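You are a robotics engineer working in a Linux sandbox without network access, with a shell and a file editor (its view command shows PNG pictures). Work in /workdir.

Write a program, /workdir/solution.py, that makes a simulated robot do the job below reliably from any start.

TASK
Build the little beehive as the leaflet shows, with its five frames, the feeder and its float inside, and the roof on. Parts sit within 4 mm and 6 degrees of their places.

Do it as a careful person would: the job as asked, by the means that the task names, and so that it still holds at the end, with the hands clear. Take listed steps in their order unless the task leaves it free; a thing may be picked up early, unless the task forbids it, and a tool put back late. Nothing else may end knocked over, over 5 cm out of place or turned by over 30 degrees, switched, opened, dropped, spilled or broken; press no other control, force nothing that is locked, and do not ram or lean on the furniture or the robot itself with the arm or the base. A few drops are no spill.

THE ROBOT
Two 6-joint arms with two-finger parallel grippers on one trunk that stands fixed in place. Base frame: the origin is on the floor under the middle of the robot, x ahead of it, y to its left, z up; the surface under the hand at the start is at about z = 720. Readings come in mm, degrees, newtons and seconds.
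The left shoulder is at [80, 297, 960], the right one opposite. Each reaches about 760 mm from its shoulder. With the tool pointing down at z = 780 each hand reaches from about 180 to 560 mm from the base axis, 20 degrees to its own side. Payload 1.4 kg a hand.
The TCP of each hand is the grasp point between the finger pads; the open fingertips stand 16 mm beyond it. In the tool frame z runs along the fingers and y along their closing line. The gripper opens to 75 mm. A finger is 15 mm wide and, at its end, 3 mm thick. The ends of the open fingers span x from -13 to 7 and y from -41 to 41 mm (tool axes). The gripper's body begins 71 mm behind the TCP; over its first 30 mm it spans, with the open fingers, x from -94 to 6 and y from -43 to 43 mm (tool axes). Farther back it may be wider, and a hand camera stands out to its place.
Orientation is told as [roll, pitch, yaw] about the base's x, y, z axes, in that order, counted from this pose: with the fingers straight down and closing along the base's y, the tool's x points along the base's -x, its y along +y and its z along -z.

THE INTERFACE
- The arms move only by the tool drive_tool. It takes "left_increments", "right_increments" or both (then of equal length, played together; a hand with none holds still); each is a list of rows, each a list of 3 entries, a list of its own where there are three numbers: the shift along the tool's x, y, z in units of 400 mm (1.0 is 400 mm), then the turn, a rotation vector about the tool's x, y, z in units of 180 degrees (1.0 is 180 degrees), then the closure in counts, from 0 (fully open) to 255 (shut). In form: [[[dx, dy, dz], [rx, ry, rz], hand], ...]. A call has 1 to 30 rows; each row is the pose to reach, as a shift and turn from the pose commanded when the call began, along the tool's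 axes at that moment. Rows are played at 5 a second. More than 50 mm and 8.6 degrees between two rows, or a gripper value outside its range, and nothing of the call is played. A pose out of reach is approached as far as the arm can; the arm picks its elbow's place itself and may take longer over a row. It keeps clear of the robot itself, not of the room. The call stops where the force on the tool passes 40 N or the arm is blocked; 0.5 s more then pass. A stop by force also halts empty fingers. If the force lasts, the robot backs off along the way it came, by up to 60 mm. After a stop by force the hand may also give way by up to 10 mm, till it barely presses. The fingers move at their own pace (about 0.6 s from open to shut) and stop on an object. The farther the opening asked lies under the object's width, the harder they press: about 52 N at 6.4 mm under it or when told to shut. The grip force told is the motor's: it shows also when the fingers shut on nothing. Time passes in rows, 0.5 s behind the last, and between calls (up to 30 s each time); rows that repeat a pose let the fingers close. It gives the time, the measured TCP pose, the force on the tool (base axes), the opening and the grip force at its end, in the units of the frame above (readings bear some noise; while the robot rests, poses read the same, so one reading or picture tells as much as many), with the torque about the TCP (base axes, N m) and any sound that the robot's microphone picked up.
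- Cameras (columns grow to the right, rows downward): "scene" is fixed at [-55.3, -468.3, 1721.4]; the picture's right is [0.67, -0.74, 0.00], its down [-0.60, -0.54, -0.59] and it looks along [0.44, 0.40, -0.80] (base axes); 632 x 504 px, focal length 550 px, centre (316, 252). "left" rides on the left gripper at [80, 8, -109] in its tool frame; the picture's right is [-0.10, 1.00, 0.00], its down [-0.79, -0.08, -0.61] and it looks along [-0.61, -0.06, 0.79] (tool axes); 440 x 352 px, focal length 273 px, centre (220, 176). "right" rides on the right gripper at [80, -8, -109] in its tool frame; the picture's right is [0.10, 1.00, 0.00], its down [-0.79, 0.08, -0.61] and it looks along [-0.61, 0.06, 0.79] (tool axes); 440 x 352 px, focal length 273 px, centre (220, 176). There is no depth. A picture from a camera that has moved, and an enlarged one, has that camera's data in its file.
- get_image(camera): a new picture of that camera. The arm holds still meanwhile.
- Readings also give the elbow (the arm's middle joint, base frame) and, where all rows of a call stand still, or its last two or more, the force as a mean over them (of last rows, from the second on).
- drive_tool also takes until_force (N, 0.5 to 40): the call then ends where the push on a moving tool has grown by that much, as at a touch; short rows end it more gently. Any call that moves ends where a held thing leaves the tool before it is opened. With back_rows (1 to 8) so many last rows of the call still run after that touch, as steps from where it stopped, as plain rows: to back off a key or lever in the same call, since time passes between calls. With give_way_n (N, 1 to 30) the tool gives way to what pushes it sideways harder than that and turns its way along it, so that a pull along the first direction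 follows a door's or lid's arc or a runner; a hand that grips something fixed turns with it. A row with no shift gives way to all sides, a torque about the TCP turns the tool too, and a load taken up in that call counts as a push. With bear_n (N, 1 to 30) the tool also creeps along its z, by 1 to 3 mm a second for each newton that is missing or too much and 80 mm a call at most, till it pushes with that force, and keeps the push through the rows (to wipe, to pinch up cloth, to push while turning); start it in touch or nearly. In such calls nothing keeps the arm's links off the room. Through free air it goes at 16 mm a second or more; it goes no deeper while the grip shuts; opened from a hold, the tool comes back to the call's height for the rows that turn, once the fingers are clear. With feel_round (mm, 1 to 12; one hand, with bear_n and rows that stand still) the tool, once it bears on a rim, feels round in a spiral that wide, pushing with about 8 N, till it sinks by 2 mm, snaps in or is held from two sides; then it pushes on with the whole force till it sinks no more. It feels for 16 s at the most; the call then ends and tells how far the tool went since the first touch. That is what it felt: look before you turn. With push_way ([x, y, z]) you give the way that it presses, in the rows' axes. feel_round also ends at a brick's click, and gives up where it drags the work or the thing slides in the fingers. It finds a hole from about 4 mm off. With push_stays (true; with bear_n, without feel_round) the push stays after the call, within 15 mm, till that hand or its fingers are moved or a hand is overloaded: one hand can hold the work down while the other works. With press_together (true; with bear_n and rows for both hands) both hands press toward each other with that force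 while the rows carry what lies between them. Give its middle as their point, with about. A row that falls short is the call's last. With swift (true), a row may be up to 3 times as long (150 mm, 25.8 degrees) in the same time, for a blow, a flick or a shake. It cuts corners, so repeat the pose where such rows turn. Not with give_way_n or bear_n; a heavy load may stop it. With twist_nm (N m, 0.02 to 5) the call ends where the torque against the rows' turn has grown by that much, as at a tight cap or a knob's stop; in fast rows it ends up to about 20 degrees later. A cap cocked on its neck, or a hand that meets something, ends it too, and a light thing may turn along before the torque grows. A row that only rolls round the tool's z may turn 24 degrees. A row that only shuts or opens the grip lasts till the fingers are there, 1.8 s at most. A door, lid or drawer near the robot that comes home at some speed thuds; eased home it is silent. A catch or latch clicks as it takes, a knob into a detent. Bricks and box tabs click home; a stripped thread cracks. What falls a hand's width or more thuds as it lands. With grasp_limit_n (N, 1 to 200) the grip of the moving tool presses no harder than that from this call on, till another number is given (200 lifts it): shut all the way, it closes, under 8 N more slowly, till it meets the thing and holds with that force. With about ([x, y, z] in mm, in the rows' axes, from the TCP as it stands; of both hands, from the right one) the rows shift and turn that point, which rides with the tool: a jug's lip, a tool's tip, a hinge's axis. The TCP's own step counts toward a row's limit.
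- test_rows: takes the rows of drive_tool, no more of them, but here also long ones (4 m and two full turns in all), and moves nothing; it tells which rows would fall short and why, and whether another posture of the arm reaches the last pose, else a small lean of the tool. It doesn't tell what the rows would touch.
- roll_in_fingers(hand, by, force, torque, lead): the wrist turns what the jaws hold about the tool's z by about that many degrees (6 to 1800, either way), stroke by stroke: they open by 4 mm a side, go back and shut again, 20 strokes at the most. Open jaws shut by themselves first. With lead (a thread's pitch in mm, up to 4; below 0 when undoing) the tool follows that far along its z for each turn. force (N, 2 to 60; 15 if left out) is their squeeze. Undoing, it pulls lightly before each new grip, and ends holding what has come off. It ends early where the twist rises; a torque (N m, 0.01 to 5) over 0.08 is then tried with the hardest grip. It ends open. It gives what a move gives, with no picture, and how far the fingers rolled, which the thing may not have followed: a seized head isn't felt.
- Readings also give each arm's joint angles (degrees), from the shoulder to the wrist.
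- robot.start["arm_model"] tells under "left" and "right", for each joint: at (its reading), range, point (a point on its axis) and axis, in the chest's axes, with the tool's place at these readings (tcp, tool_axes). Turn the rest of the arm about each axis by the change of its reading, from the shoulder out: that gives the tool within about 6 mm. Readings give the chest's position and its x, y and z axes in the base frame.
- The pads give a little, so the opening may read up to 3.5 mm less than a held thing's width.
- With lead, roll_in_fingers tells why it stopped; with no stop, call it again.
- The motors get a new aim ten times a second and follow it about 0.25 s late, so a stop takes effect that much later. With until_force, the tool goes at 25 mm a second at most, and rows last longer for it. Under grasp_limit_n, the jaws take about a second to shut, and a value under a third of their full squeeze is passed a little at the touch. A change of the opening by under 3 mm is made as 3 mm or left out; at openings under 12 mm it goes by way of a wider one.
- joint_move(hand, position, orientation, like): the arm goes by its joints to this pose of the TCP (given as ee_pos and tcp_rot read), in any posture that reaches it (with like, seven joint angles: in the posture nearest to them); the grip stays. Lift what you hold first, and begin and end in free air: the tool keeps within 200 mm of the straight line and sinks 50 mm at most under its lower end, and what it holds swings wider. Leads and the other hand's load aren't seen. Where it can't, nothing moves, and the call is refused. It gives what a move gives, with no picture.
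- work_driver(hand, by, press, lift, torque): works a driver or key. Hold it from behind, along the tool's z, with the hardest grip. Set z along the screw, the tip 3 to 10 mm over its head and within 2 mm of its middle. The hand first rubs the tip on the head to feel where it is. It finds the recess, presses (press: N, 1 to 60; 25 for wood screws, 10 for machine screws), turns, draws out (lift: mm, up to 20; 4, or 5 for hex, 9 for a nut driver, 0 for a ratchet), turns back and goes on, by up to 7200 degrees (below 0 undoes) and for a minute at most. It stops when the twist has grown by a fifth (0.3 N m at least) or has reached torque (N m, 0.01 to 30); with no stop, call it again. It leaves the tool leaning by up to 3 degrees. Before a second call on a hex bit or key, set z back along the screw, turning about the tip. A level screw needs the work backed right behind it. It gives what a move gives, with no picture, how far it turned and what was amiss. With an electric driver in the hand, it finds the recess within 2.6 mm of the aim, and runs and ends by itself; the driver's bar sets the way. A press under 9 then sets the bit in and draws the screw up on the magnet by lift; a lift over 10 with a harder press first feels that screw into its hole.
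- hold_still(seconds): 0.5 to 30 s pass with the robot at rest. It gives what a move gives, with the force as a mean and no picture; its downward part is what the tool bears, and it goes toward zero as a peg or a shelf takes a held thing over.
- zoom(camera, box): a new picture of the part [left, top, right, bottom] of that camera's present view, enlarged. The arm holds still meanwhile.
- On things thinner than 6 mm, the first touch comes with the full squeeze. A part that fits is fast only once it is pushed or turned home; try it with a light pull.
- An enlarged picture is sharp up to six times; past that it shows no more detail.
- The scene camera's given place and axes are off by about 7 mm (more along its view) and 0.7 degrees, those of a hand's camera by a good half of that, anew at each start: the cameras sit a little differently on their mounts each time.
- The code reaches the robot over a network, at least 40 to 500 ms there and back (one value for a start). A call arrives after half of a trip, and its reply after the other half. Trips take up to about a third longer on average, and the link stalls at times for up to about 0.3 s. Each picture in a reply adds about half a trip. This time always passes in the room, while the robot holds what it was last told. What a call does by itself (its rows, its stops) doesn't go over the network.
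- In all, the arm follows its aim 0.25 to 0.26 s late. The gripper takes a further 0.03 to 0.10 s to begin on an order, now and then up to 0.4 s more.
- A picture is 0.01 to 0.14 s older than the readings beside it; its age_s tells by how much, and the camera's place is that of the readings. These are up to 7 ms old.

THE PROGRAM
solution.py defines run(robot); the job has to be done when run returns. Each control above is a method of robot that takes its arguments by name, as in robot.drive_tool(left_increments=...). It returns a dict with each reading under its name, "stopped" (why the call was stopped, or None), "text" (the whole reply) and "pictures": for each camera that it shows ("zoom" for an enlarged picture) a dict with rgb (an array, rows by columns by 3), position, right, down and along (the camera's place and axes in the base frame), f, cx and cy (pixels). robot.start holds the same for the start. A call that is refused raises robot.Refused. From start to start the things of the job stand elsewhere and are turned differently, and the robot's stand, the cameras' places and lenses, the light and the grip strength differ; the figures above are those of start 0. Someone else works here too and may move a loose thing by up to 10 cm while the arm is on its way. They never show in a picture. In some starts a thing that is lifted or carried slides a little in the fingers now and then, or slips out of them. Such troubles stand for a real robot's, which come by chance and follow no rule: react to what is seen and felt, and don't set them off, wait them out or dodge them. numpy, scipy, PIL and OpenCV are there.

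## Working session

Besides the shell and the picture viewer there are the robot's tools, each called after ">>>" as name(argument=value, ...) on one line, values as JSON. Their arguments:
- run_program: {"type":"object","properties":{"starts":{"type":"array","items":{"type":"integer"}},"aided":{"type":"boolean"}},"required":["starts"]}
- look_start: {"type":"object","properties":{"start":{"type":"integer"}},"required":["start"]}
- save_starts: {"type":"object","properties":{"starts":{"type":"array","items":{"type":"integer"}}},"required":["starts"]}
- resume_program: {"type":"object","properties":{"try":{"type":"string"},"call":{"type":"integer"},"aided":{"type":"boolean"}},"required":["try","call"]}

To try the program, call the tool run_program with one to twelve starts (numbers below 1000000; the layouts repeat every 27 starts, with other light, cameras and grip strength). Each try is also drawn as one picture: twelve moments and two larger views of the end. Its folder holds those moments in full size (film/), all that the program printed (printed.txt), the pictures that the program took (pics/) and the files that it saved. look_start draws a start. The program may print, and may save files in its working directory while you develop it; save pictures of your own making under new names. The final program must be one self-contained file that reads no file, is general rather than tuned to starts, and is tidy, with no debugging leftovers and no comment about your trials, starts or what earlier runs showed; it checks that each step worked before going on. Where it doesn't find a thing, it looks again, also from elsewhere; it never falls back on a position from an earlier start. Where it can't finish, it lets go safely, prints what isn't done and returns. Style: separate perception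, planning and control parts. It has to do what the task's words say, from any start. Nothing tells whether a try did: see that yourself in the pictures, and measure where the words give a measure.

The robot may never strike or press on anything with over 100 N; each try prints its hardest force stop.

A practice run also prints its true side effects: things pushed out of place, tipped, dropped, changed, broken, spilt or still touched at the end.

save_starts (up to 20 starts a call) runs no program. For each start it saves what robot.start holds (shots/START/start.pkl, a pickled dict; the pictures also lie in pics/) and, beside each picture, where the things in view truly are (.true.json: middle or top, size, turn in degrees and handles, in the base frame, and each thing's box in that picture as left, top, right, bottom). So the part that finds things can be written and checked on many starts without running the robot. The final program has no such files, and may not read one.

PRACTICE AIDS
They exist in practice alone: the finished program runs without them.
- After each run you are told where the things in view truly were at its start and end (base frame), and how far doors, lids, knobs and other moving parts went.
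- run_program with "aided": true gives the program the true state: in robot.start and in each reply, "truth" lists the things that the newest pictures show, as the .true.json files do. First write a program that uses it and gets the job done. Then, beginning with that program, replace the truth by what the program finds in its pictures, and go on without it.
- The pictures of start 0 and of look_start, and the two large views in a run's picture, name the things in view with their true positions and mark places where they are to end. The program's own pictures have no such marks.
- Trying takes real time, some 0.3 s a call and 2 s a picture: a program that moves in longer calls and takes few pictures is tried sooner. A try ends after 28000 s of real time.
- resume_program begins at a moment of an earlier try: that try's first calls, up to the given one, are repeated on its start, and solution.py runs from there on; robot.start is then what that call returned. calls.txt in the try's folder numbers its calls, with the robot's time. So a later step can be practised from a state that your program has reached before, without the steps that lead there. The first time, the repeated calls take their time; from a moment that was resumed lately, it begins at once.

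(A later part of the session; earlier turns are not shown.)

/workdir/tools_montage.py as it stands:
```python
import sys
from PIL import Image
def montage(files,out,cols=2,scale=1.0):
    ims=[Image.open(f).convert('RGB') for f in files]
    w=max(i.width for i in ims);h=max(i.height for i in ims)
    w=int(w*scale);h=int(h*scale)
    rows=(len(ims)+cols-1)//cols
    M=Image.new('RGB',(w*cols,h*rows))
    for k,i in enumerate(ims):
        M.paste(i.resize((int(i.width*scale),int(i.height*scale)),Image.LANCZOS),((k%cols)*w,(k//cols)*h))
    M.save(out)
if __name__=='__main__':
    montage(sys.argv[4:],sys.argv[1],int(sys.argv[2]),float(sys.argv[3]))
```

>>> run_program(starts=[1000,1001,1002,1003,1004,1005,1006,1007,1008,1009,1010,1011])

```text
start 1000: the program ran to its end; ended at 1518 s after 935 calls; force stops 0; side effects: none; picture: runs/062_start1000/film.png
truly, at the start (base frame, mm): hive floor middle [475.0, 43.0, 785.0], turned -81.0 degrees; hive end wall middle [525.0, 430.0, 785.0], turned -90.0 degrees; hive end wall middle [525.0, 393.0, 785.0], turned -90.0 degrees; hive front wall middle [525.0, 349.0, 785.0], turned 0.0 degrees; hive back wall middle [525.0, 296.0, 785.0], turned 0.0 degrees; notched runner middle [525.0, 253.0, 743.0], turned 0.0 degrees; notched runner middle [525.0, 220.0, 743.0], turned 0.0 degrees; comb frame middle [555.0, -122.0, 774.0], turned -90.0 degrees; comb frame middle [555.0, -162.0, 774.0], turned -90.0 degrees; comb frame middle [555.0, -202.0, 774.0], turned -90.0 degrees; comb frame middle [555.0, -242.0, 774.0], turned -90.0 degrees; comb frame middle [555.0, -282.0, 774.0], turned -90.0 degrees; syrup feeder middle [555.0, -322.0, 774.0], turned -90.0 degrees; feeder float middle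 [355.0, -189.0, 726.0], turned -141.0 degrees; entrance block middle [338.0, 241.0, 735.0], turned 118.0 degrees; crown board middle [493.0, 624.0, 734.0], turned -132.0 degrees
truly, at the end (base frame, mm): hive floor middle [420.0, 47.0, 785.0], turned -180.0 degrees; hive end wall middle [314.0, 25.0, 792.0], turned -179.0 degrees; hive back wall middle [419.0, -42.0, 792.0], turned -180.0 degrees; comb frame middle [436.0, 27.0, 794.0], turned -1.0 degrees; crown board middle [420.0, 28.0, 859.0], turned -179.0 degrees; feed hole cork middle [420.0, 28.0, 858.0], turned 139.0 degrees; hive roof middle [420.0, 29.0, 867.0], turned 0.0 degrees
the frame 1 has slipped out of the fingers
the right hand can't get at the frame 2
the hive is built; mm from their places: end wall 1: 1.8, end wall 2: 2.3, back wall: 1.0, front wall: 0.3, entrance block: 1.1, runner 1: 0.8, runner 2: 0.5, frame 1: 1.6, frame 2: 1.4, frame 3: 1.0, frame 4: 1.0, frame 5: 1.7, feeder: 0.5, float: 1.5, crown board: 0.7, cork: 0.4, roof: 0.8

start 1001: the program ran to its end; ended at 1050 s after 843 calls; force stops 0; side effects: none; picture: runs/062_start1001/film.png
truly, at the start (base frame, mm): hive floor middle [441.0, 185.0, 785.0], turned 97.0 degrees; hive end wall middle [475.0, 580.0, 785.0], turned -90.0 degrees; hive end wall middle [475.0, 543.0, 785.0], turned -90.0 degrees; hive front wall middle [475.0, 500.0, 785.0], turned 0.0 degrees; hive back wall middle [475.0, 447.0, 785.0], turned 0.0 degrees; notched runner middle [475.0, 403.0, 743.0], turned 0.0 degrees; notched runner middle [475.0, 370.0, 743.0], turned 0.0 degrees; comb frame middle [505.0, 28.0, 774.0], turned -90.0 degrees; comb frame middle [505.0, -12.0, 774.0], turned -90.0 degrees;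 comb frame middle [505.0, -52.0, 774.0], turned -90.0 degrees; comb frame middle [505.0, -92.0, 774.0], turned -90.0 degrees; comb frame middle [505.0, -132.0, 774.0], turned -90.0 degrees; syrup feeder middle [505.0, -172.0, 774.0], turned -90.0 degrees; feeder float middle [291.0, -266.0, 726.0], turned 158.0 degrees; entrance block middle [291.0, 600.0, 735.0], turned 76.0 degrees; crown board middle [513.0, 765.0, 734.0], turned 152.0 degrees
truly, at the end (base frame, mm): hive floor middle [336.0, 181.0, 785.0], turned -81.0 degrees; hive end wall middle [373.0, 79.0, 792.0], turned -81.0 degrees; hive front wall middle [286.0, 174.0, 792.0], turned 99.0 degrees; entrance block middle [269.0, 171.0, 750.0], turned -81.0 degrees; crown board middle [356.0, 184.0, 859.0], turned 99.0 degrees; feed hole cork middle [356.0, 184.0, 858.0], turned 20.0 degrees; hive roof middle [356.0, 185.0, 867.0], turned 99.0 degrees
the floor has been moved
the hive is built; mm from their places: end wall 1: 1.8, end wall 2: 0.3, back wall: 0.3, front wall: 1.3, entrance block: 1.3, runner 1: 0.7, runner 2: 1.1, frame 1: 1.2, frame 2: 0.9, frame 3: 1.0, frame 4: 0.7, frame 5: 1.2, feeder: 0.8, float: 1.6, crown board: 1.5, cork: 1.6, roof: 1.5

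start 1002: the program ran to its end; ended at 970 s after 774 calls; force stops 0; side effects: none; picture: runs/062_start1002/film.png
truly, at the start (base frame, mm): hive floor middle [409.0, 161.0, 785.0], turned 170.0 degrees; hive end wall middle [425.0, 530.0, 785.0], turned -90.0 degrees; hive end wall middle [425.0, 493.0, 785.0], turned -90.0 degrees; hive front wall middle [425.0, 450.0, 785.0], turned 0.0 degrees; hive back wall middle [425.0, 397.0, 785.0], turned 0.0 degrees; notched runner middle [425.0, 353.0, 743.0], turned 0.0 degrees; notched runner middle [425.0, 320.0, 743.0], turned 0.0 degrees; comb frame middle [455.0, -22.0, 774.0], turned -90.0 degrees; comb frame middle [455.0, -62.0, 774.0], turned -90.0 degrees; comb frame middle [455.0, -102.0, 774.0], turned -90.0 degrees; comb frame middle [455.0, -142.0, 774.0], turned -90.0 degrees; comb frame middle [455.0, -182.0, 774.0], turned -90.0 degrees; syrup feeder middle [455.0, -222.0, 774.0], turned -90.0 degrees; feeder float middle [278.0, -261.0, 726.0], turned 108.0 degrees; entrance block middle [230.0, 275.0, 735.0], turned 112.0 degrees; crown board middle [573.0, 744.0, 734.0], turned -155.0 degrees
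truly, at the end (base frame, mm): hive floor middle [337.0, 128.0, 785.0], turned -150.0 degrees; hive front wall middle [313.0, 172.0, 792.0], turned 30.0 degrees; entrance block middle [303.0, 186.0, 750.0], turned -150.0 degrees; crown board middle [348.0, 111.0, 859.0], turned -149.0 degrees; feed hole cork middle [348.0, 111.0, 858.0], turned 42.0 degrees; hive roof middle [348.0, 112.0, 867.0], turned 30.0 degrees
the hive is built; mm from their places: end wall 1: 1.0, end wall 2: 1.4, back wall: 0.2, front wall: 1.4, entrance block: 1.5, runner 1: 0.7, runner 2: 1.5, frame 1: 2.0, frame 2: 1.3, frame 3: 1.6, frame 4: 1.9, frame 5: 1.6, feeder: 1.2, float: 1.6, crown board: 0.9, cork: 0.9, roof: 1.3

start 1003: the program ran to its end; ended at 1221 s after 758 calls; force stops 0; side effects: none; picture: runs/062_start1003/film.png
truly, at the start (base frame, mm): hive floor middle [420.0, 146.0, 785.0], turned -95.0 degrees; hive end wall middle [425.0, 530.0, 785.0], turned -90.0 degrees; hive end wall middle [425.0, 493.0, 785.0], turned -90.0 degrees; hive front wall middle [425.0, 449.0, 785.0], turned 0.0 degrees; hive back wall middle [425.0, 396.0, 785.0], turned 0.0 degrees; notched runner middle [425.0, 353.0, 743.0], turned 0.0 degrees; notched runner middle [425.0, 320.0, 743.0], turned 0.0 degrees; comb frame middle [455.0, -22.0, 774.0], turned -90.0 degrees; comb frame middle [455.0, -62.0, 774.0], turned -90.0 degrees; comb frame middle [455.0, -102.0, 774.0], turned -90.0 degrees; comb frame middle [455.0, -142.0, 774.0], turned -90.0 degrees; comb frame middle [455.0, -182.0, 774.0], turned -90.0 degrees; syrup feeder middle [455.0, -222.0, 774.0], turned -90.0 degrees; feeder float middle [279.0, -66.0, 726.0], turned 123.0 degrees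; entrance block middle [241.0, 377.0, 735.0], turned -153.0 degrees; crown board middle [479.0, 719.0, 734.0], turned 161.0 degrees
truly, at the end (base frame, mm): hive floor middle [375.0, 137.0, 785.0], turned -95.0 degrees; hive front wall middle [325.0, 141.0, 792.0], turned 85.0 degrees; entrance block middle [307.0, 143.0, 750.0], turned 85.0 degrees; crown board middle [394.0, 135.0, 859.0], turned 85.0 degrees; feed hole cork middle [393.0, 135.0, 858.0], turned -163.0 degrees; hive roof middle [394.0, 137.0, 867.0], turned -95.0 degrees
the hive is built; mm from their places: end wall 1: 1.0, end wall 2: 2.0, back wall: 0.5, front wall: 0.7, entrance block: 1.1, runner 1: 1.0, runner 2: 0.9, frame 1: 2.1, frame 2: 1.8, frame 3: 0.9, frame 4: 0.9, frame 5: 0.4, feeder: 1.0, float: 1.6, crown board: 1.0, cork: 1.3, roof: 1.3

start 1004: the program ran to its end; ended at 1256 s after 844 calls; force stops 0; side effects: none; picture: runs/062_start1004/film.png
truly, at the start (base frame, mm): hive floor middle [293.0, 14.0, 785.0], turned -86.0 degrees; hive end wall middle [375.0, 380.0, 785.0], turned -90.0 degrees; hive end wall middle [375.0, 343.0, 785.0], turned -90.0 degrees; hive front wall middle [375.0, 299.0, 785.0], turned 0.0 degrees; hive back wall middle [375.0, 246.0, 785.0], turned 0.0 degrees; notched runner middle [375.0, 203.0, 743.0], turned 0.0 degrees; notched runner middle [375.0, 170.0, 743.0], turned 0.0 degrees; comb frame middle [405.0, -172.0, 774.0], turned -90.0 degrees; comb frame middle [405.0, -212.0, 774.0], turned -90.0 degrees; comb frame middle [405.0, -252.0, 774.0], turned -90.0 degrees; comb frame middle [405.0, -292.0, 774.0], turned -90.0 degrees; comb frame middle [405.0, -332.0, 774.0], turned -90.0 degrees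; syrup feeder middle [405.0, -372.0, 774.0], turned -90.0 degrees; entrance block middle [193.0, 360.0, 735.0], turned -31.0 degrees; crown board middle [442.0, 559.0, 734.0], turned -117.0 degrees; feed hole cork middle [489.0, -77.0, 732.0], turned -171.0 degrees
truly, at the end (base frame, mm): hive floor middle [326.0, 12.0, 785.0], turned -165.0 degrees; hive front wall middle [313.0, 60.0, 792.0], turned 15.0 degrees; comb frame middle [345.0, -2.0, 794.0], turned 14.0 degrees; entrance block middle [308.0, 77.0, 750.0], turned 15.0 degrees; crown board middle [332.0, -8.0, 859.0], turned -165.0 degrees; hive roof middle [332.0, -7.0, 867.0], turned -165.0 degrees
the hive is built; mm from their places: end wall 1: 0.7, end wall 2: 0.7, back wall: 0.2, front wall: 1.0, entrance block: 1.6, runner 1: 0.7, runner 2: 0.2, frame 1: 1.2, frame 2: 1.5, frame 3: 1.2, frame 4: 0.9, frame 5: 0.7, feeder: 0.8, float: 2.3, crown board: 1.6, cork: 2.3, roof: 1.4

start 1005: the program ran to its end; ended at 1210 s after 848 calls; force stops 0; side effects: none; picture: runs/062_start1005/film.png
truly, at the start (base frame, mm): hive floor middle [373.0, 181.0, 785.0], turned -91.0 degrees; hive end wall middle [375.0, 580.0, 785.0], turned -90.0 degrees; hive end wall middle [375.0, 543.0, 785.0], turned -90.0 degrees; hive front wall middle [375.0, 499.0, 785.0], turned 0.0 degrees; hive back wall middle [375.0, 446.0, 785.0], turned 0.0 degrees; notched runner middle [375.0, 403.0, 743.0], turned 0.0 degrees; notched runner middle [375.0, 370.0, 743.0], turned 0.0 degrees; comb frame middle [405.0, 28.0, 774.0], turned -90.0 degrees; comb frame middle [405.0, -12.0, 774.0], turned -90.0 degrees; comb frame middle [405.0, -52.0, 774.0], turned -90.0 degrees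; comb frame middle [405.0, -92.0, 774.0], turned -90.0 degrees; comb frame middle [405.0, -132.0, 774.0], turned -90.0 degrees; syrup feeder middle [405.0, -172.0, 774.0], turned -90.0 degrees; feeder float middle [211.0, -1.0, 726.0], turned 29.0 degrees; entrance block middle [187.0, 105.0, 735.0], turned 57.0 degrees; crown board middle [370.0, 747.0, 734.0], turned 31.0 degrees
truly, at the end (base frame, mm): hive floor middle [325.0, 213.0, 785.0], turned -139.0 degrees; hive end wall middle [257.0, 129.0, 792.0], turned -139.0 degrees; hive front wall middle [293.0, 252.0, 792.0], turned 41.0 degrees; hive roof middle [339.0, 199.0, 867.0], turned 40.0 degrees
no clear way for the left hand
the floor has been moved
the hive is built; mm from their places: end wall 1: 0.3, end wall 2: 0.6, back wall: 0.9, front wall: 0.9, entrance block: 1.3, runner 1: 1.8, runner 2: 0.5, frame 1: 1.6, frame 2: 1.8, frame 3: 2.4, frame 4: 1.4, frame 5: 2.2, feeder: 1.4, float: 1.6, crown board: 1.7, cork: 2.1, roof: 1.2

start 1006: the program ran to its end; ended at 1092 s after 776 calls; force stops 0; side effects: none; picture: runs/062_start1006/film.png
truly, at the start (base frame, mm): hive floor middle [465.0, -10.0, 785.0], turned 178.0 degrees; hive end wall middle [475.0, 380.0, 785.0], turned -90.0 degrees; hive end wall middle [475.0, 343.0, 785.0], turned -90.0 degrees; hive front wall middle [475.0, 299.0, 785.0], turned 0.0 degrees; hive back wall middle [475.0, 246.0, 785.0], turned 0.0 degrees; notched runner middle [475.0, 203.0, 743.0], turned 0.0 degrees; notched runner middle [475.0, 170.0, 743.0], turned 0.0 degrees; comb frame middle [505.0, -172.0, 774.0], turned -90.0 degrees; comb frame middle [505.0, -212.0, 774.0], turned -90.0 degrees; comb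 frame middle [505.0, -252.0, 774.0], turned -90.0 degrees; comb frame middle [505.0, -292.0, 774.0], turned -90.0 degrees; comb frame middle [505.0, -332.0, 774.0], turned -90.0 degrees; syrup feeder middle [505.0, -372.0, 774.0], turned -90.0 degrees; feeder float middle [285.0, 4.0, 726.0], turned -7.0 degrees; entrance block middle [296.0, 374.0, 735.0], turned 107.0 degrees; crown board middle [500.0, 566.0, 734.0], turned -52.0 degrees
truly, at the end (base frame, mm): hive floor middle [327.0, 19.0, 785.0], turned -172.0 degrees; hive back wall middle [340.0, -68.0, 792.0], turned -172.0 degrees; comb frame middle [315.0, -1.0, 794.0], turned 8.0 degrees; crown board middle [330.0, 0.0, 859.0], turned -172.0 degrees; hive roof middle [330.0, 0.0, 867.0], turned -172.0 degrees
the hive is built; mm from their places: end wall 1: 1.5, end wall 2: 0.6, back wall: 1.1, front wall: 0.6, entrance block: 1.3, runner 1: 1.1, runner 2: 0.8, frame 1: 2.1, frame 2: 2.0, frame 3: 1.3, frame 4: 1.8, frame 5: 1.4, feeder: 1.3, float: 1.9, crown board: 1.0, cork: 1.0, roof: 1.3

start 1007: the program ran to its end; ended at 1358 s after 919 calls; force stops 0; side effects: none; picture: runs/062_start1007/film.png
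truly, at the start (base frame, mm): hive floor middle [400.0, 49.0, 785.0], turned -100.0 degrees; hive end wall middle [375.0, 430.0, 785.0], turned -90.0 degrees; hive end wall middle [375.0, 393.0, 785.0], turned -90.0 degrees; hive front wall middle [375.0, 349.0, 785.0], turned 0.0 degrees; hive back wall middle [375.0, 296.0, 785.0], turned 0.0 degrees; notched runner middle [375.0, 253.0, 743.0], turned 0.0 degrees; notched runner middle [375.0, 220.0, 743.0], turned 0.0 degrees; comb frame middle [405.0, -122.0, 774.0], turned -90.0 degrees; comb frame middle [405.0, -162.0, 774.0], turned -90.0 degrees; comb frame middle [405.0, -202.0, 774.0], turned -90.0 degrees; comb frame middle [405.0, -242.0, 774.0], turned -90.0 degrees; comb frame middle [405.0, -282.0, 774.0], turned -90.0 degrees; syrup feeder middle [405.0, -322.0, 774.0], turned -90.0 degrees; feeder float middle [215.0, -296.0, 726.0], turned -119.0 degrees; entrance block middle [187.0, 229.0, 735.0], turned 114.0 degrees; crown board middle [373.0, 632.0, 734.0], turned 35.0 degrees
truly, at the end (base frame, mm): hive floor middle [388.0, 50.0, 785.0], turned -99.0 degrees; hive end wall middle [391.0, -58.0, 792.0], turned -99.0 degrees; entrance block middle [321.0, 61.0, 750.0], turned 81.0 degrees; crown board middle [406.0, 48.0, 859.0], turned -99.0 degrees; feed hole cork middle [406.0, 48.0, 858.0], turned -72.0 degrees; hive roof middle [405.0, 49.0, 867.0], turned -99.0 degrees
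the hive is built; mm from their places: end wall 1: 1.6, end wall 2: 0.7, back wall: 0.3, front wall: 0.4, entrance block: 1.2, runner 1: 0.8, runner 2: 1.2, frame 1: 1.4, frame 2: 0.8, frame 3: 1.7, frame 4: 1.1, frame 5: 1.2, feeder: 0.7, float: 1.7, crown board: 1.0, cork: 1.5, roof: 2.5

start 1008: the program ran to its end; ended at 1085 s after 903 calls; force stops 0; side effects: none; picture: runs/062_start1008/film.png
truly, at the start (base frame, mm): hive floor middle [514.0, 162.0, 785.0], turned 105.0 degrees; hive end wall middle [475.0, 530.0, 785.0], turned -90.0 degrees; hive end wall middle [475.0, 493.0, 785.0], turned -90.0 degrees; hive front wall middle [475.0, 449.0, 785.0], turned 0.0 degrees; hive back wall middle [475.0, 396.0, 785.0], turned 0.0 degrees; notched runner middle [475.0, 353.0, 743.0], turned 0.0 degrees; notched runner middle [475.0, 320.0, 743.0], turned 0.0 degrees; comb frame middle [505.0, -22.0, 774.0], turned -90.0 degrees; comb frame middle [505.0, -62.0, 774.0], turned -90.0 degrees; comb frame middle [505.0, -102.0, 774.0], turned -90.0 degrees; comb frame middle [505.0, -142.0, 774.0], turned -90.0 degrees; comb frame middle [505.0, -182.0, 774.0], turned -90.0 degrees; syrup feeder middle [505.0, -222.0, 774.0], turned -90.0 degrees; feeder float middle [333.0, 31.0, 726.0], turned -28.0 degrees; entrance block middle [321.0, 479.0, 735.0], turned -152.0 degrees; crown board middle [415.0, 715.0, 734.0], turned 37.0 degrees
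truly, at the end (base frame, mm): hive floor middle [375.0, 141.0, 785.0], turned -95.0 degrees; hive end wall middle [384.0, 34.0, 792.0], turned -95.0 degrees; entrance block middle [308.0, 147.0, 750.0], turned 85.0 degrees; crown board middle [393.0, 139.0, 859.0], turned 85.0 degrees; feed hole cork middle [393.0, 140.0, 858.0], turned -64.0 degrees; hive roof middle [393.0, 140.0, 867.0], turned 85.0 degrees
the hive is built; mm from their places: end wall 1: 0.4, end wall 2: 0.5, back wall: 0.8, front wall: 1.3, entrance block: 1.4, runner 1: 0.8, runner 2: 0.9, frame 1: 0.9, frame 2: 0.9, frame 3: 1.0, frame 4: 0.6, frame 5: 1.4, feeder: 2.2, float: 2.0, crown board: 1.2, cork: 1.6, roof: 1.2

start 1009: the program ran to its end; ended at 1284 s after 867 calls; force stops 0; side effects: none; picture: runs/062_start1009/film.png
truly, at the start (base frame, mm): hive floor middle [520.0, 43.0, 785.0], turned -83.0 degrees; hive end wall middle [525.0, 430.0, 785.0], turned -90.0 degrees; hive end wall middle [525.0, 393.0, 785.0], turned -90.0 degrees; hive front wall middle [525.0, 349.0, 785.0], turned 0.0 degrees; hive back wall middle [525.0, 296.0, 785.0], turned 0.0 degrees; notched runner middle [525.0, 253.0, 743.0], turned 0.0 degrees; notched runner middle [525.0, 220.0, 743.0], turned 0.0 degrees; comb frame middle [555.0, -122.0, 774.0], turned -90.0 degrees; comb frame middle [555.0, -162.0, 774.0], turned -90.0 degrees; comb frame middle [555.0, -202.0, 774.0], turned -90.0 degrees; comb frame middle [555.0, -242.0, 774.0], turned -90.0 degrees; comb frame middle [555.0, -282.0, 774.0], turned -90.0 degrees; syrup feeder middle [555.0, -322.0, 774.0], turned -90.0 degrees; feeder float middle [335.0, -220.0, 726.0], turned -25.0 degrees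; entrance block middle [321.0, 324.0, 735.0], turned 87.0 degrees; crown board middle [456.0, 598.0, 734.0], turned 8.0 degrees
truly, at the end (base frame, mm): hive floor middle [401.0, 24.0, 785.0], turned -173.0 degrees; hive end wall middle [297.0, -9.0, 792.0], turned -173.0 degrees; hive front wall middle [396.0, 74.0, 792.0], turned 7.0 degrees; hive back wall middle [411.0, -64.0, 792.0], turned -173.0 degrees; crown board middle [402.0, 5.0, 859.0], turned -173.0 degrees; feed hole cork middle [402.0, 5.0, 858.0], turned 83.0 degrees; hive roof middle [402.0, 5.0, 867.0], turned 7.0 degrees
the cork has been moved
the roof has slipped out of the fingers
the hive is built; mm from their places: end wall 1: 1.9, end wall 2: 1.5, back wall: 0.9, front wall: 1.7, entrance block: 1.2, runner 1: 0.9, runner 2: 1.6, frame 1: 1.9, frame 2: 1.9, frame 3: 2.5, frame 4: 2.4, frame 5: 1.9, feeder: 1.7, float: 1.6, crown board: 1.2, cork: 1.4, roof: 1.0

start 1010: the program ran to its end; ended at 1121 s after 848 calls; force stops 0; side effects: none; picture: runs/062_start1010/film.png
truly, at the start (base frame, mm): hive floor middle [451.0, 100.0, 785.0], turned -95.0 degrees; hive end wall middle [475.0, 480.0, 785.0], turned -90.0 degrees; hive end wall middle [475.0, 443.0, 785.0], turned -90.0 degrees; hive front wall middle [475.0, 399.0, 785.0], turned 0.0 degrees; hive back wall middle [475.0, 346.0, 785.0], turned 0.0 degrees; notched runner middle [475.0, 303.0, 743.0], turned 0.0 degrees; notched runner middle [475.0, 270.0, 743.0], turned 0.0 degrees; comb frame middle [505.0, -72.0, 774.0], turned -90.0 degrees; comb frame middle [505.0, -112.0, 774.0], turned -90.0 degrees; comb frame middle [505.0, -152.0, 774.0], turned -90.0 degrees; comb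 frame middle [505.0, -192.0, 774.0], turned -90.0 degrees; comb frame middle [505.0, -232.0, 774.0], turned -90.0 degrees; syrup feeder middle [505.0, -272.0, 774.0], turned -90.0 degrees; feeder float middle [378.0, -124.0, 726.0], turned -169.0 degrees; entrance block middle [276.0, 157.0, 735.0], turned 50.0 degrees; crown board middle [458.0, 654.0, 734.0], turned 38.0 degrees
truly, at the end (base frame, mm): hive floor middle [408.0, 91.0, 785.0], turned -95.0 degrees; hive front wall middle [358.0, 96.0, 792.0], turned 85.0 degrees; entrance block middle [341.0, 97.0, 750.0], turned 85.0 degrees; crown board middle [427.0, 90.0, 859.0], turned -95.0 degrees; feed hole cork middle [428.0, 90.0, 858.0], turned 61.0 degrees; hive roof middle [427.0, 92.0, 867.0], turned -95.0 degrees
the end wall 1 has slipped out of the fingers
the frame 4 has slipped out of the fingers
the hive is built; mm from their places: end wall 1: 1.9, end wall 2: 1.9, back wall: 1.0, front wall: 0.7, entrance block: 1.4, runner 1: 1.3, runner 2: 1.3, frame 1: 0.7, frame 2: 1.8, frame 3: 1.4, frame 4: 1.5, frame 5: 0.5, feeder: 1.4, float: 2.1, crown board: 0.8, cork: 1.5, roof: 1.6

start 1011: the program ran to its end; ended at 1312 s after 841 calls; force stops 0; side effects: none; picture: runs/062_start1011/film.png
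truly, at the start (base frame, mm): hive floor middle [371.0, 152.0, 785.0], turned -18.0 degrees; hive end wall middle [425.0, 530.0, 785.0], turned -90.0 degrees; hive end wall middle [425.0, 493.0, 785.0], turned -90.0 degrees; hive front wall middle [425.0, 450.0, 785.0], turned 0.0 degrees; hive back wall middle [425.0, 397.0, 785.0], turned 0.0 degrees; notched runner middle [425.0, 353.0, 743.0], turned 0.0 degrees; notched runner middle [425.0, 320.0, 743.0], turned 0.0 degrees; comb frame middle [455.0, -22.0, 774.0], turned -90.0 degrees; comb frame middle [455.0, -62.0, 774.0], turned -90.0 degrees; comb frame middle [455.0, -102.0, 774.0], turned -90.0 degrees; comb frame middle [455.0, -142.0, 774.0], turned -90.0 degrees; comb frame middle [455.0, -182.0, 774.0], turned -90.0 degrees; syrup feeder middle [455.0, -222.0, 774.0], turned -90.0 degrees; feeder float middle [319.0, -146.0, 726.0], turned -91.0 degrees; entrance block middle [255.0, 539.0, 735.0], turned 88.0 degrees; crown board middle [414.0, 719.0, 734.0], turned 64.0 degrees
truly, at the end (base frame, mm): hive floor middle [321.0, 168.0, 785.0], turned -148.0 degrees; hive end wall middle [422.0, 206.0, 792.0], turned -148.0 degrees; hive end wall middle [241.0, 96.0, 792.0], turned -148.0 degrees; hive front wall middle [296.0, 212.0, 792.0], turned 32.0 degrees; hive back wall middle [367.0, 93.0, 792.0], turned -148.0 degrees; notched runner middle [299.0, 207.0, 828.0], turned 32.0 degrees; notched runner middle [364.0, 98.0, 828.0], turned 32.0 degrees; comb frame middle [397.0, 191.0, 794.0], turned -149.0 degrees; comb frame middle [371.0, 175.0, 794.0], turned -149.0 degrees; comb frame middle [345.0, 159.0, 794.0], turned -149.0 degrees; comb frame middle [319.0, 145.0, 794.0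], turned 31.0 degrees; comb frame middle [294.0, 129.0, 794.0], turned 31.0 degrees; syrup feeder middle [268.0, 114.0, 794.0], turned 31.0 degrees; crown board middle [374.0, 663.0, 749.0], turned 45.0 degrees; feed hole cork middle [296.0, -17.0, 732.0], turned 89.0 degrees; hive roof middle [433.0, -423.0, 754.0], turned -27.0 degrees
the crown board has slipped out of the fingers
the crown board didn't show where the left hand was to take it
the crown board didn't show where the left hand was to take it
the crown board didn't show where the left hand was to take it
the crown board didn't show where the left hand was to take it
the crown board didn't show where the left hand was to take it
the crown board didn't show where the left hand was to take it
the crown board didn't show where the left hand was to take it
giving up, the crown board isn't in its place; not done: crown board, cork, roof
```

View /workdir/runs/062_start1011/film.png

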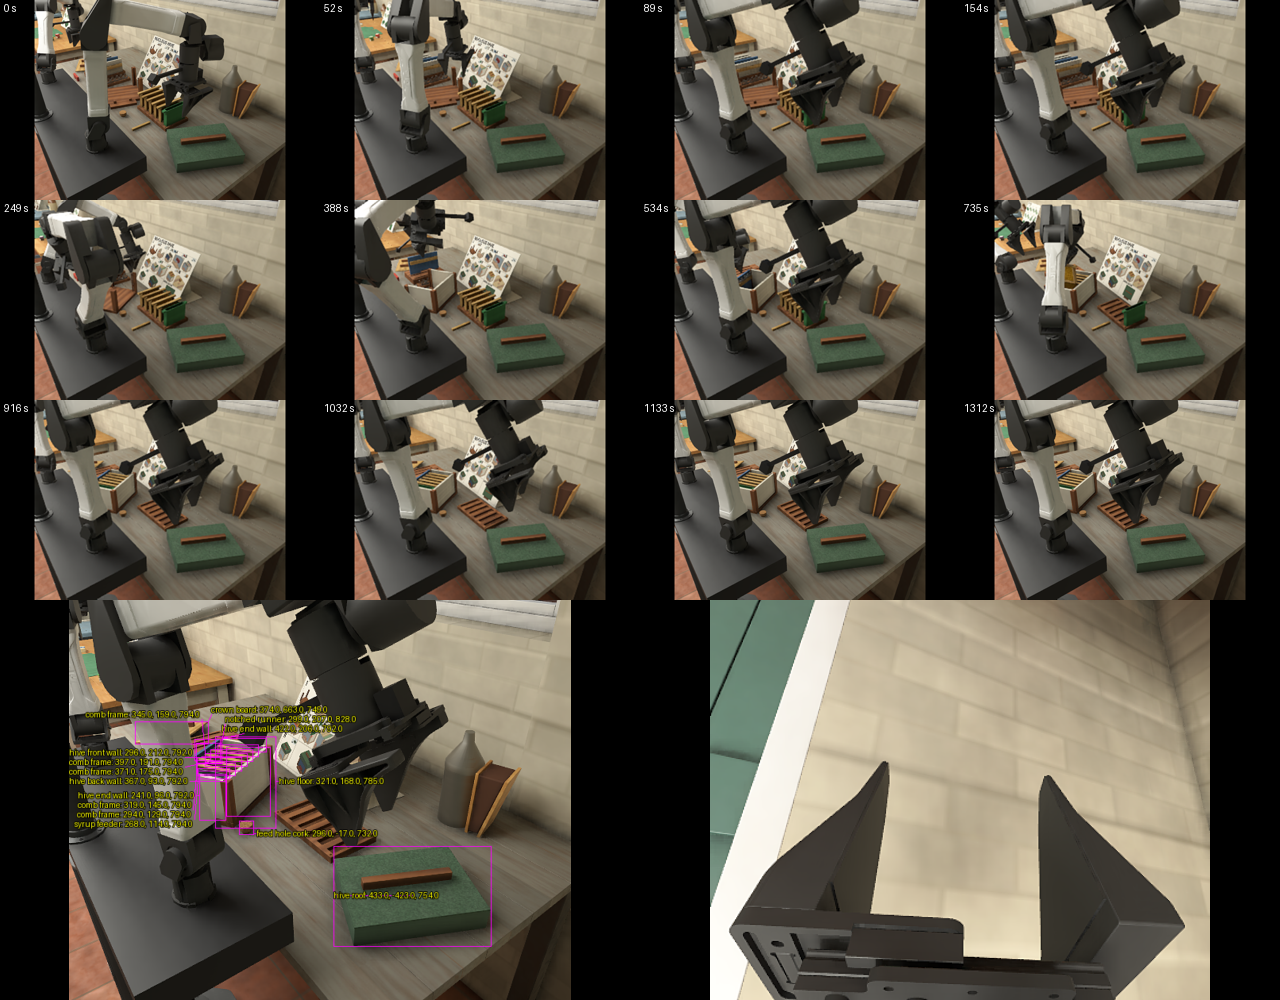

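```bash
cd /workdir; ls runs/062_start1011 runs/062_start1011/pics | tail -70; tail -130 runs/062_start1011/calls.txt | awk '{printf "%s:%s ", $1,$4} END{print ""}'
```

```text
805_scene.json
805_scene.png
807_left.json
807_left.png
809_right.json
809_right.png
811_left.json
811_left.png
813_left.json
813_left.png
816_left.json
816_left.png
820_scene.json
820_scene.png
822_left.json
822_left.png
824_right.json
824_right.png
826_left.json
826_left.png
828_left.json
828_left.png
831_left.json
831_left.png
835_scene.json
835_scene.png
837_left.json
837_left.png
839_right.json
839_right.png
841_left.json
841_left.png
843_left.json
843_left.png
847_left.json
847_left.png
851_scene.json
851_scene.png
853_left.json
853_left.png
855_right.json
855_right.png
857_left.json
857_left.png
859_left.json
859_left.png
862_left.json
862_left.png
866_scene.json
866_scene.png
868_left.json
868_left.png
870_right.json
870_right.png
872_left.json
872_left.png
874_left.json
874_left.png
877_left.json
877_left.png
881_scene.json
881_scene.png
883_left.json
883_left.png
885_right.json
885_right.png
887_left.json
887_left.png
889_left.json
889_left.png
712:zoom 713:drive_tool 714:drive_tool 715:get_image 716:zoom 717:drive_tool 718:get_image 719:zoom 720:drive_tool 721:get_image 722:drive_tool 723:get_image 724:drive_tool 725:get_image 726:drive_tool 727:get_image 728:drive_tool 729:get_image 730:drive_tool 731:drive_tool 732:drive_tool 733:get_image 734:drive_tool 735:drive_tool 736:drive_tool 737:get_image 738:drive_tool 739:get_image 740:drive_tool 741:get_image 742:drive_tool 743:get_image 744:drive_tool 745:get_image 746:drive_tool 747:drive_tool 748:get_image 749:drive_tool 750:drive_tool 751:drive_tool 752:drive_tool 753:get_image 754:drive_tool 755:get_image 756:drive_tool 757:get_image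 758:drive_tool 759:get_image 760:drive_tool 761:get_image 762:drive_tool 763:drive_tool 764:get_image 765:drive_tool 766:drive_tool 767:drive_tool 768:get_image 769:drive_tool 770:get_image 771:drive_tool 772:get_image 773:drive_tool 774:get_image 775:drive_tool 776:get_image 777:drive_tool 778:drive_tool 779:get_image 780:drive_tool 781:drive_tool 782:drive_tool 783:get_image 784:drive_tool 785:get_image 786:drive_tool 787:get_image 788:drive_tool 789:get_image 790:drive_tool 791:get_image 792:drive_tool 793:drive_tool 794:drive_tool 795:get_image 796:drive_tool 797:drive_tool 798:drive_tool 799:get_image 800:drive_tool 801:get_image 802:drive_tool 803:get_image 804:drive_tool 805:get_image 806:drive_tool 807:get_image 808:drive_tool 809:drive_tool 810:get_image 811:drive_tool 812:drive_tool 813:drive_tool 814:get_image 815:drive_tool 816:get_image 817:drive_tool 818:get_image 819:drive_tool 820:get_image 821:drive_tool 822:get_image 823:drive_tool 824:drive_tool 825:get_image 826:drive_tool 827:drive_tool 828:drive_tool 829:get_image 830:drive_tool 831:get_image 832:drive_tool 833:get_image 834:drive_tool 835:get_image 836:drive_tool 837:get_image 838:drive_tool 839:drive_tool 840:drive_tool 841:drive_tool 
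```

```bash
cd /workdir; ls runs/062_start1011/pics/*.png | tail -75 | head -36 | xargs -n1 basename | tr '\n' ' '; python3 tools_montage.py v/a.png 5 0.7 $(ls runs/062_start1011/pics/*.png | tail -62 | head -25)
```

```text
709_right.png 710_zoom.png 711_zoom.png 716_right.png 719_right.png 722_right.png 725_right.png 726_zoom.png 728_right.png 729_zoom.png 731_right.png 732_zoom.png 734_right.png 735_zoom.png 738_right.png 739_zoom.png 744_left.png 747_left.png 750_left.png 753_left.png 754_zoom.png 755_zoom.png 760_left.png 761_zoom.png 764_left.png 765_zoom.png 768_left.png 769_zoom.png 771_scene.png 773_left.png 775_right.png 777_left.png 779_left.png 783_left.png 788_scene.png 790_left.png 
```

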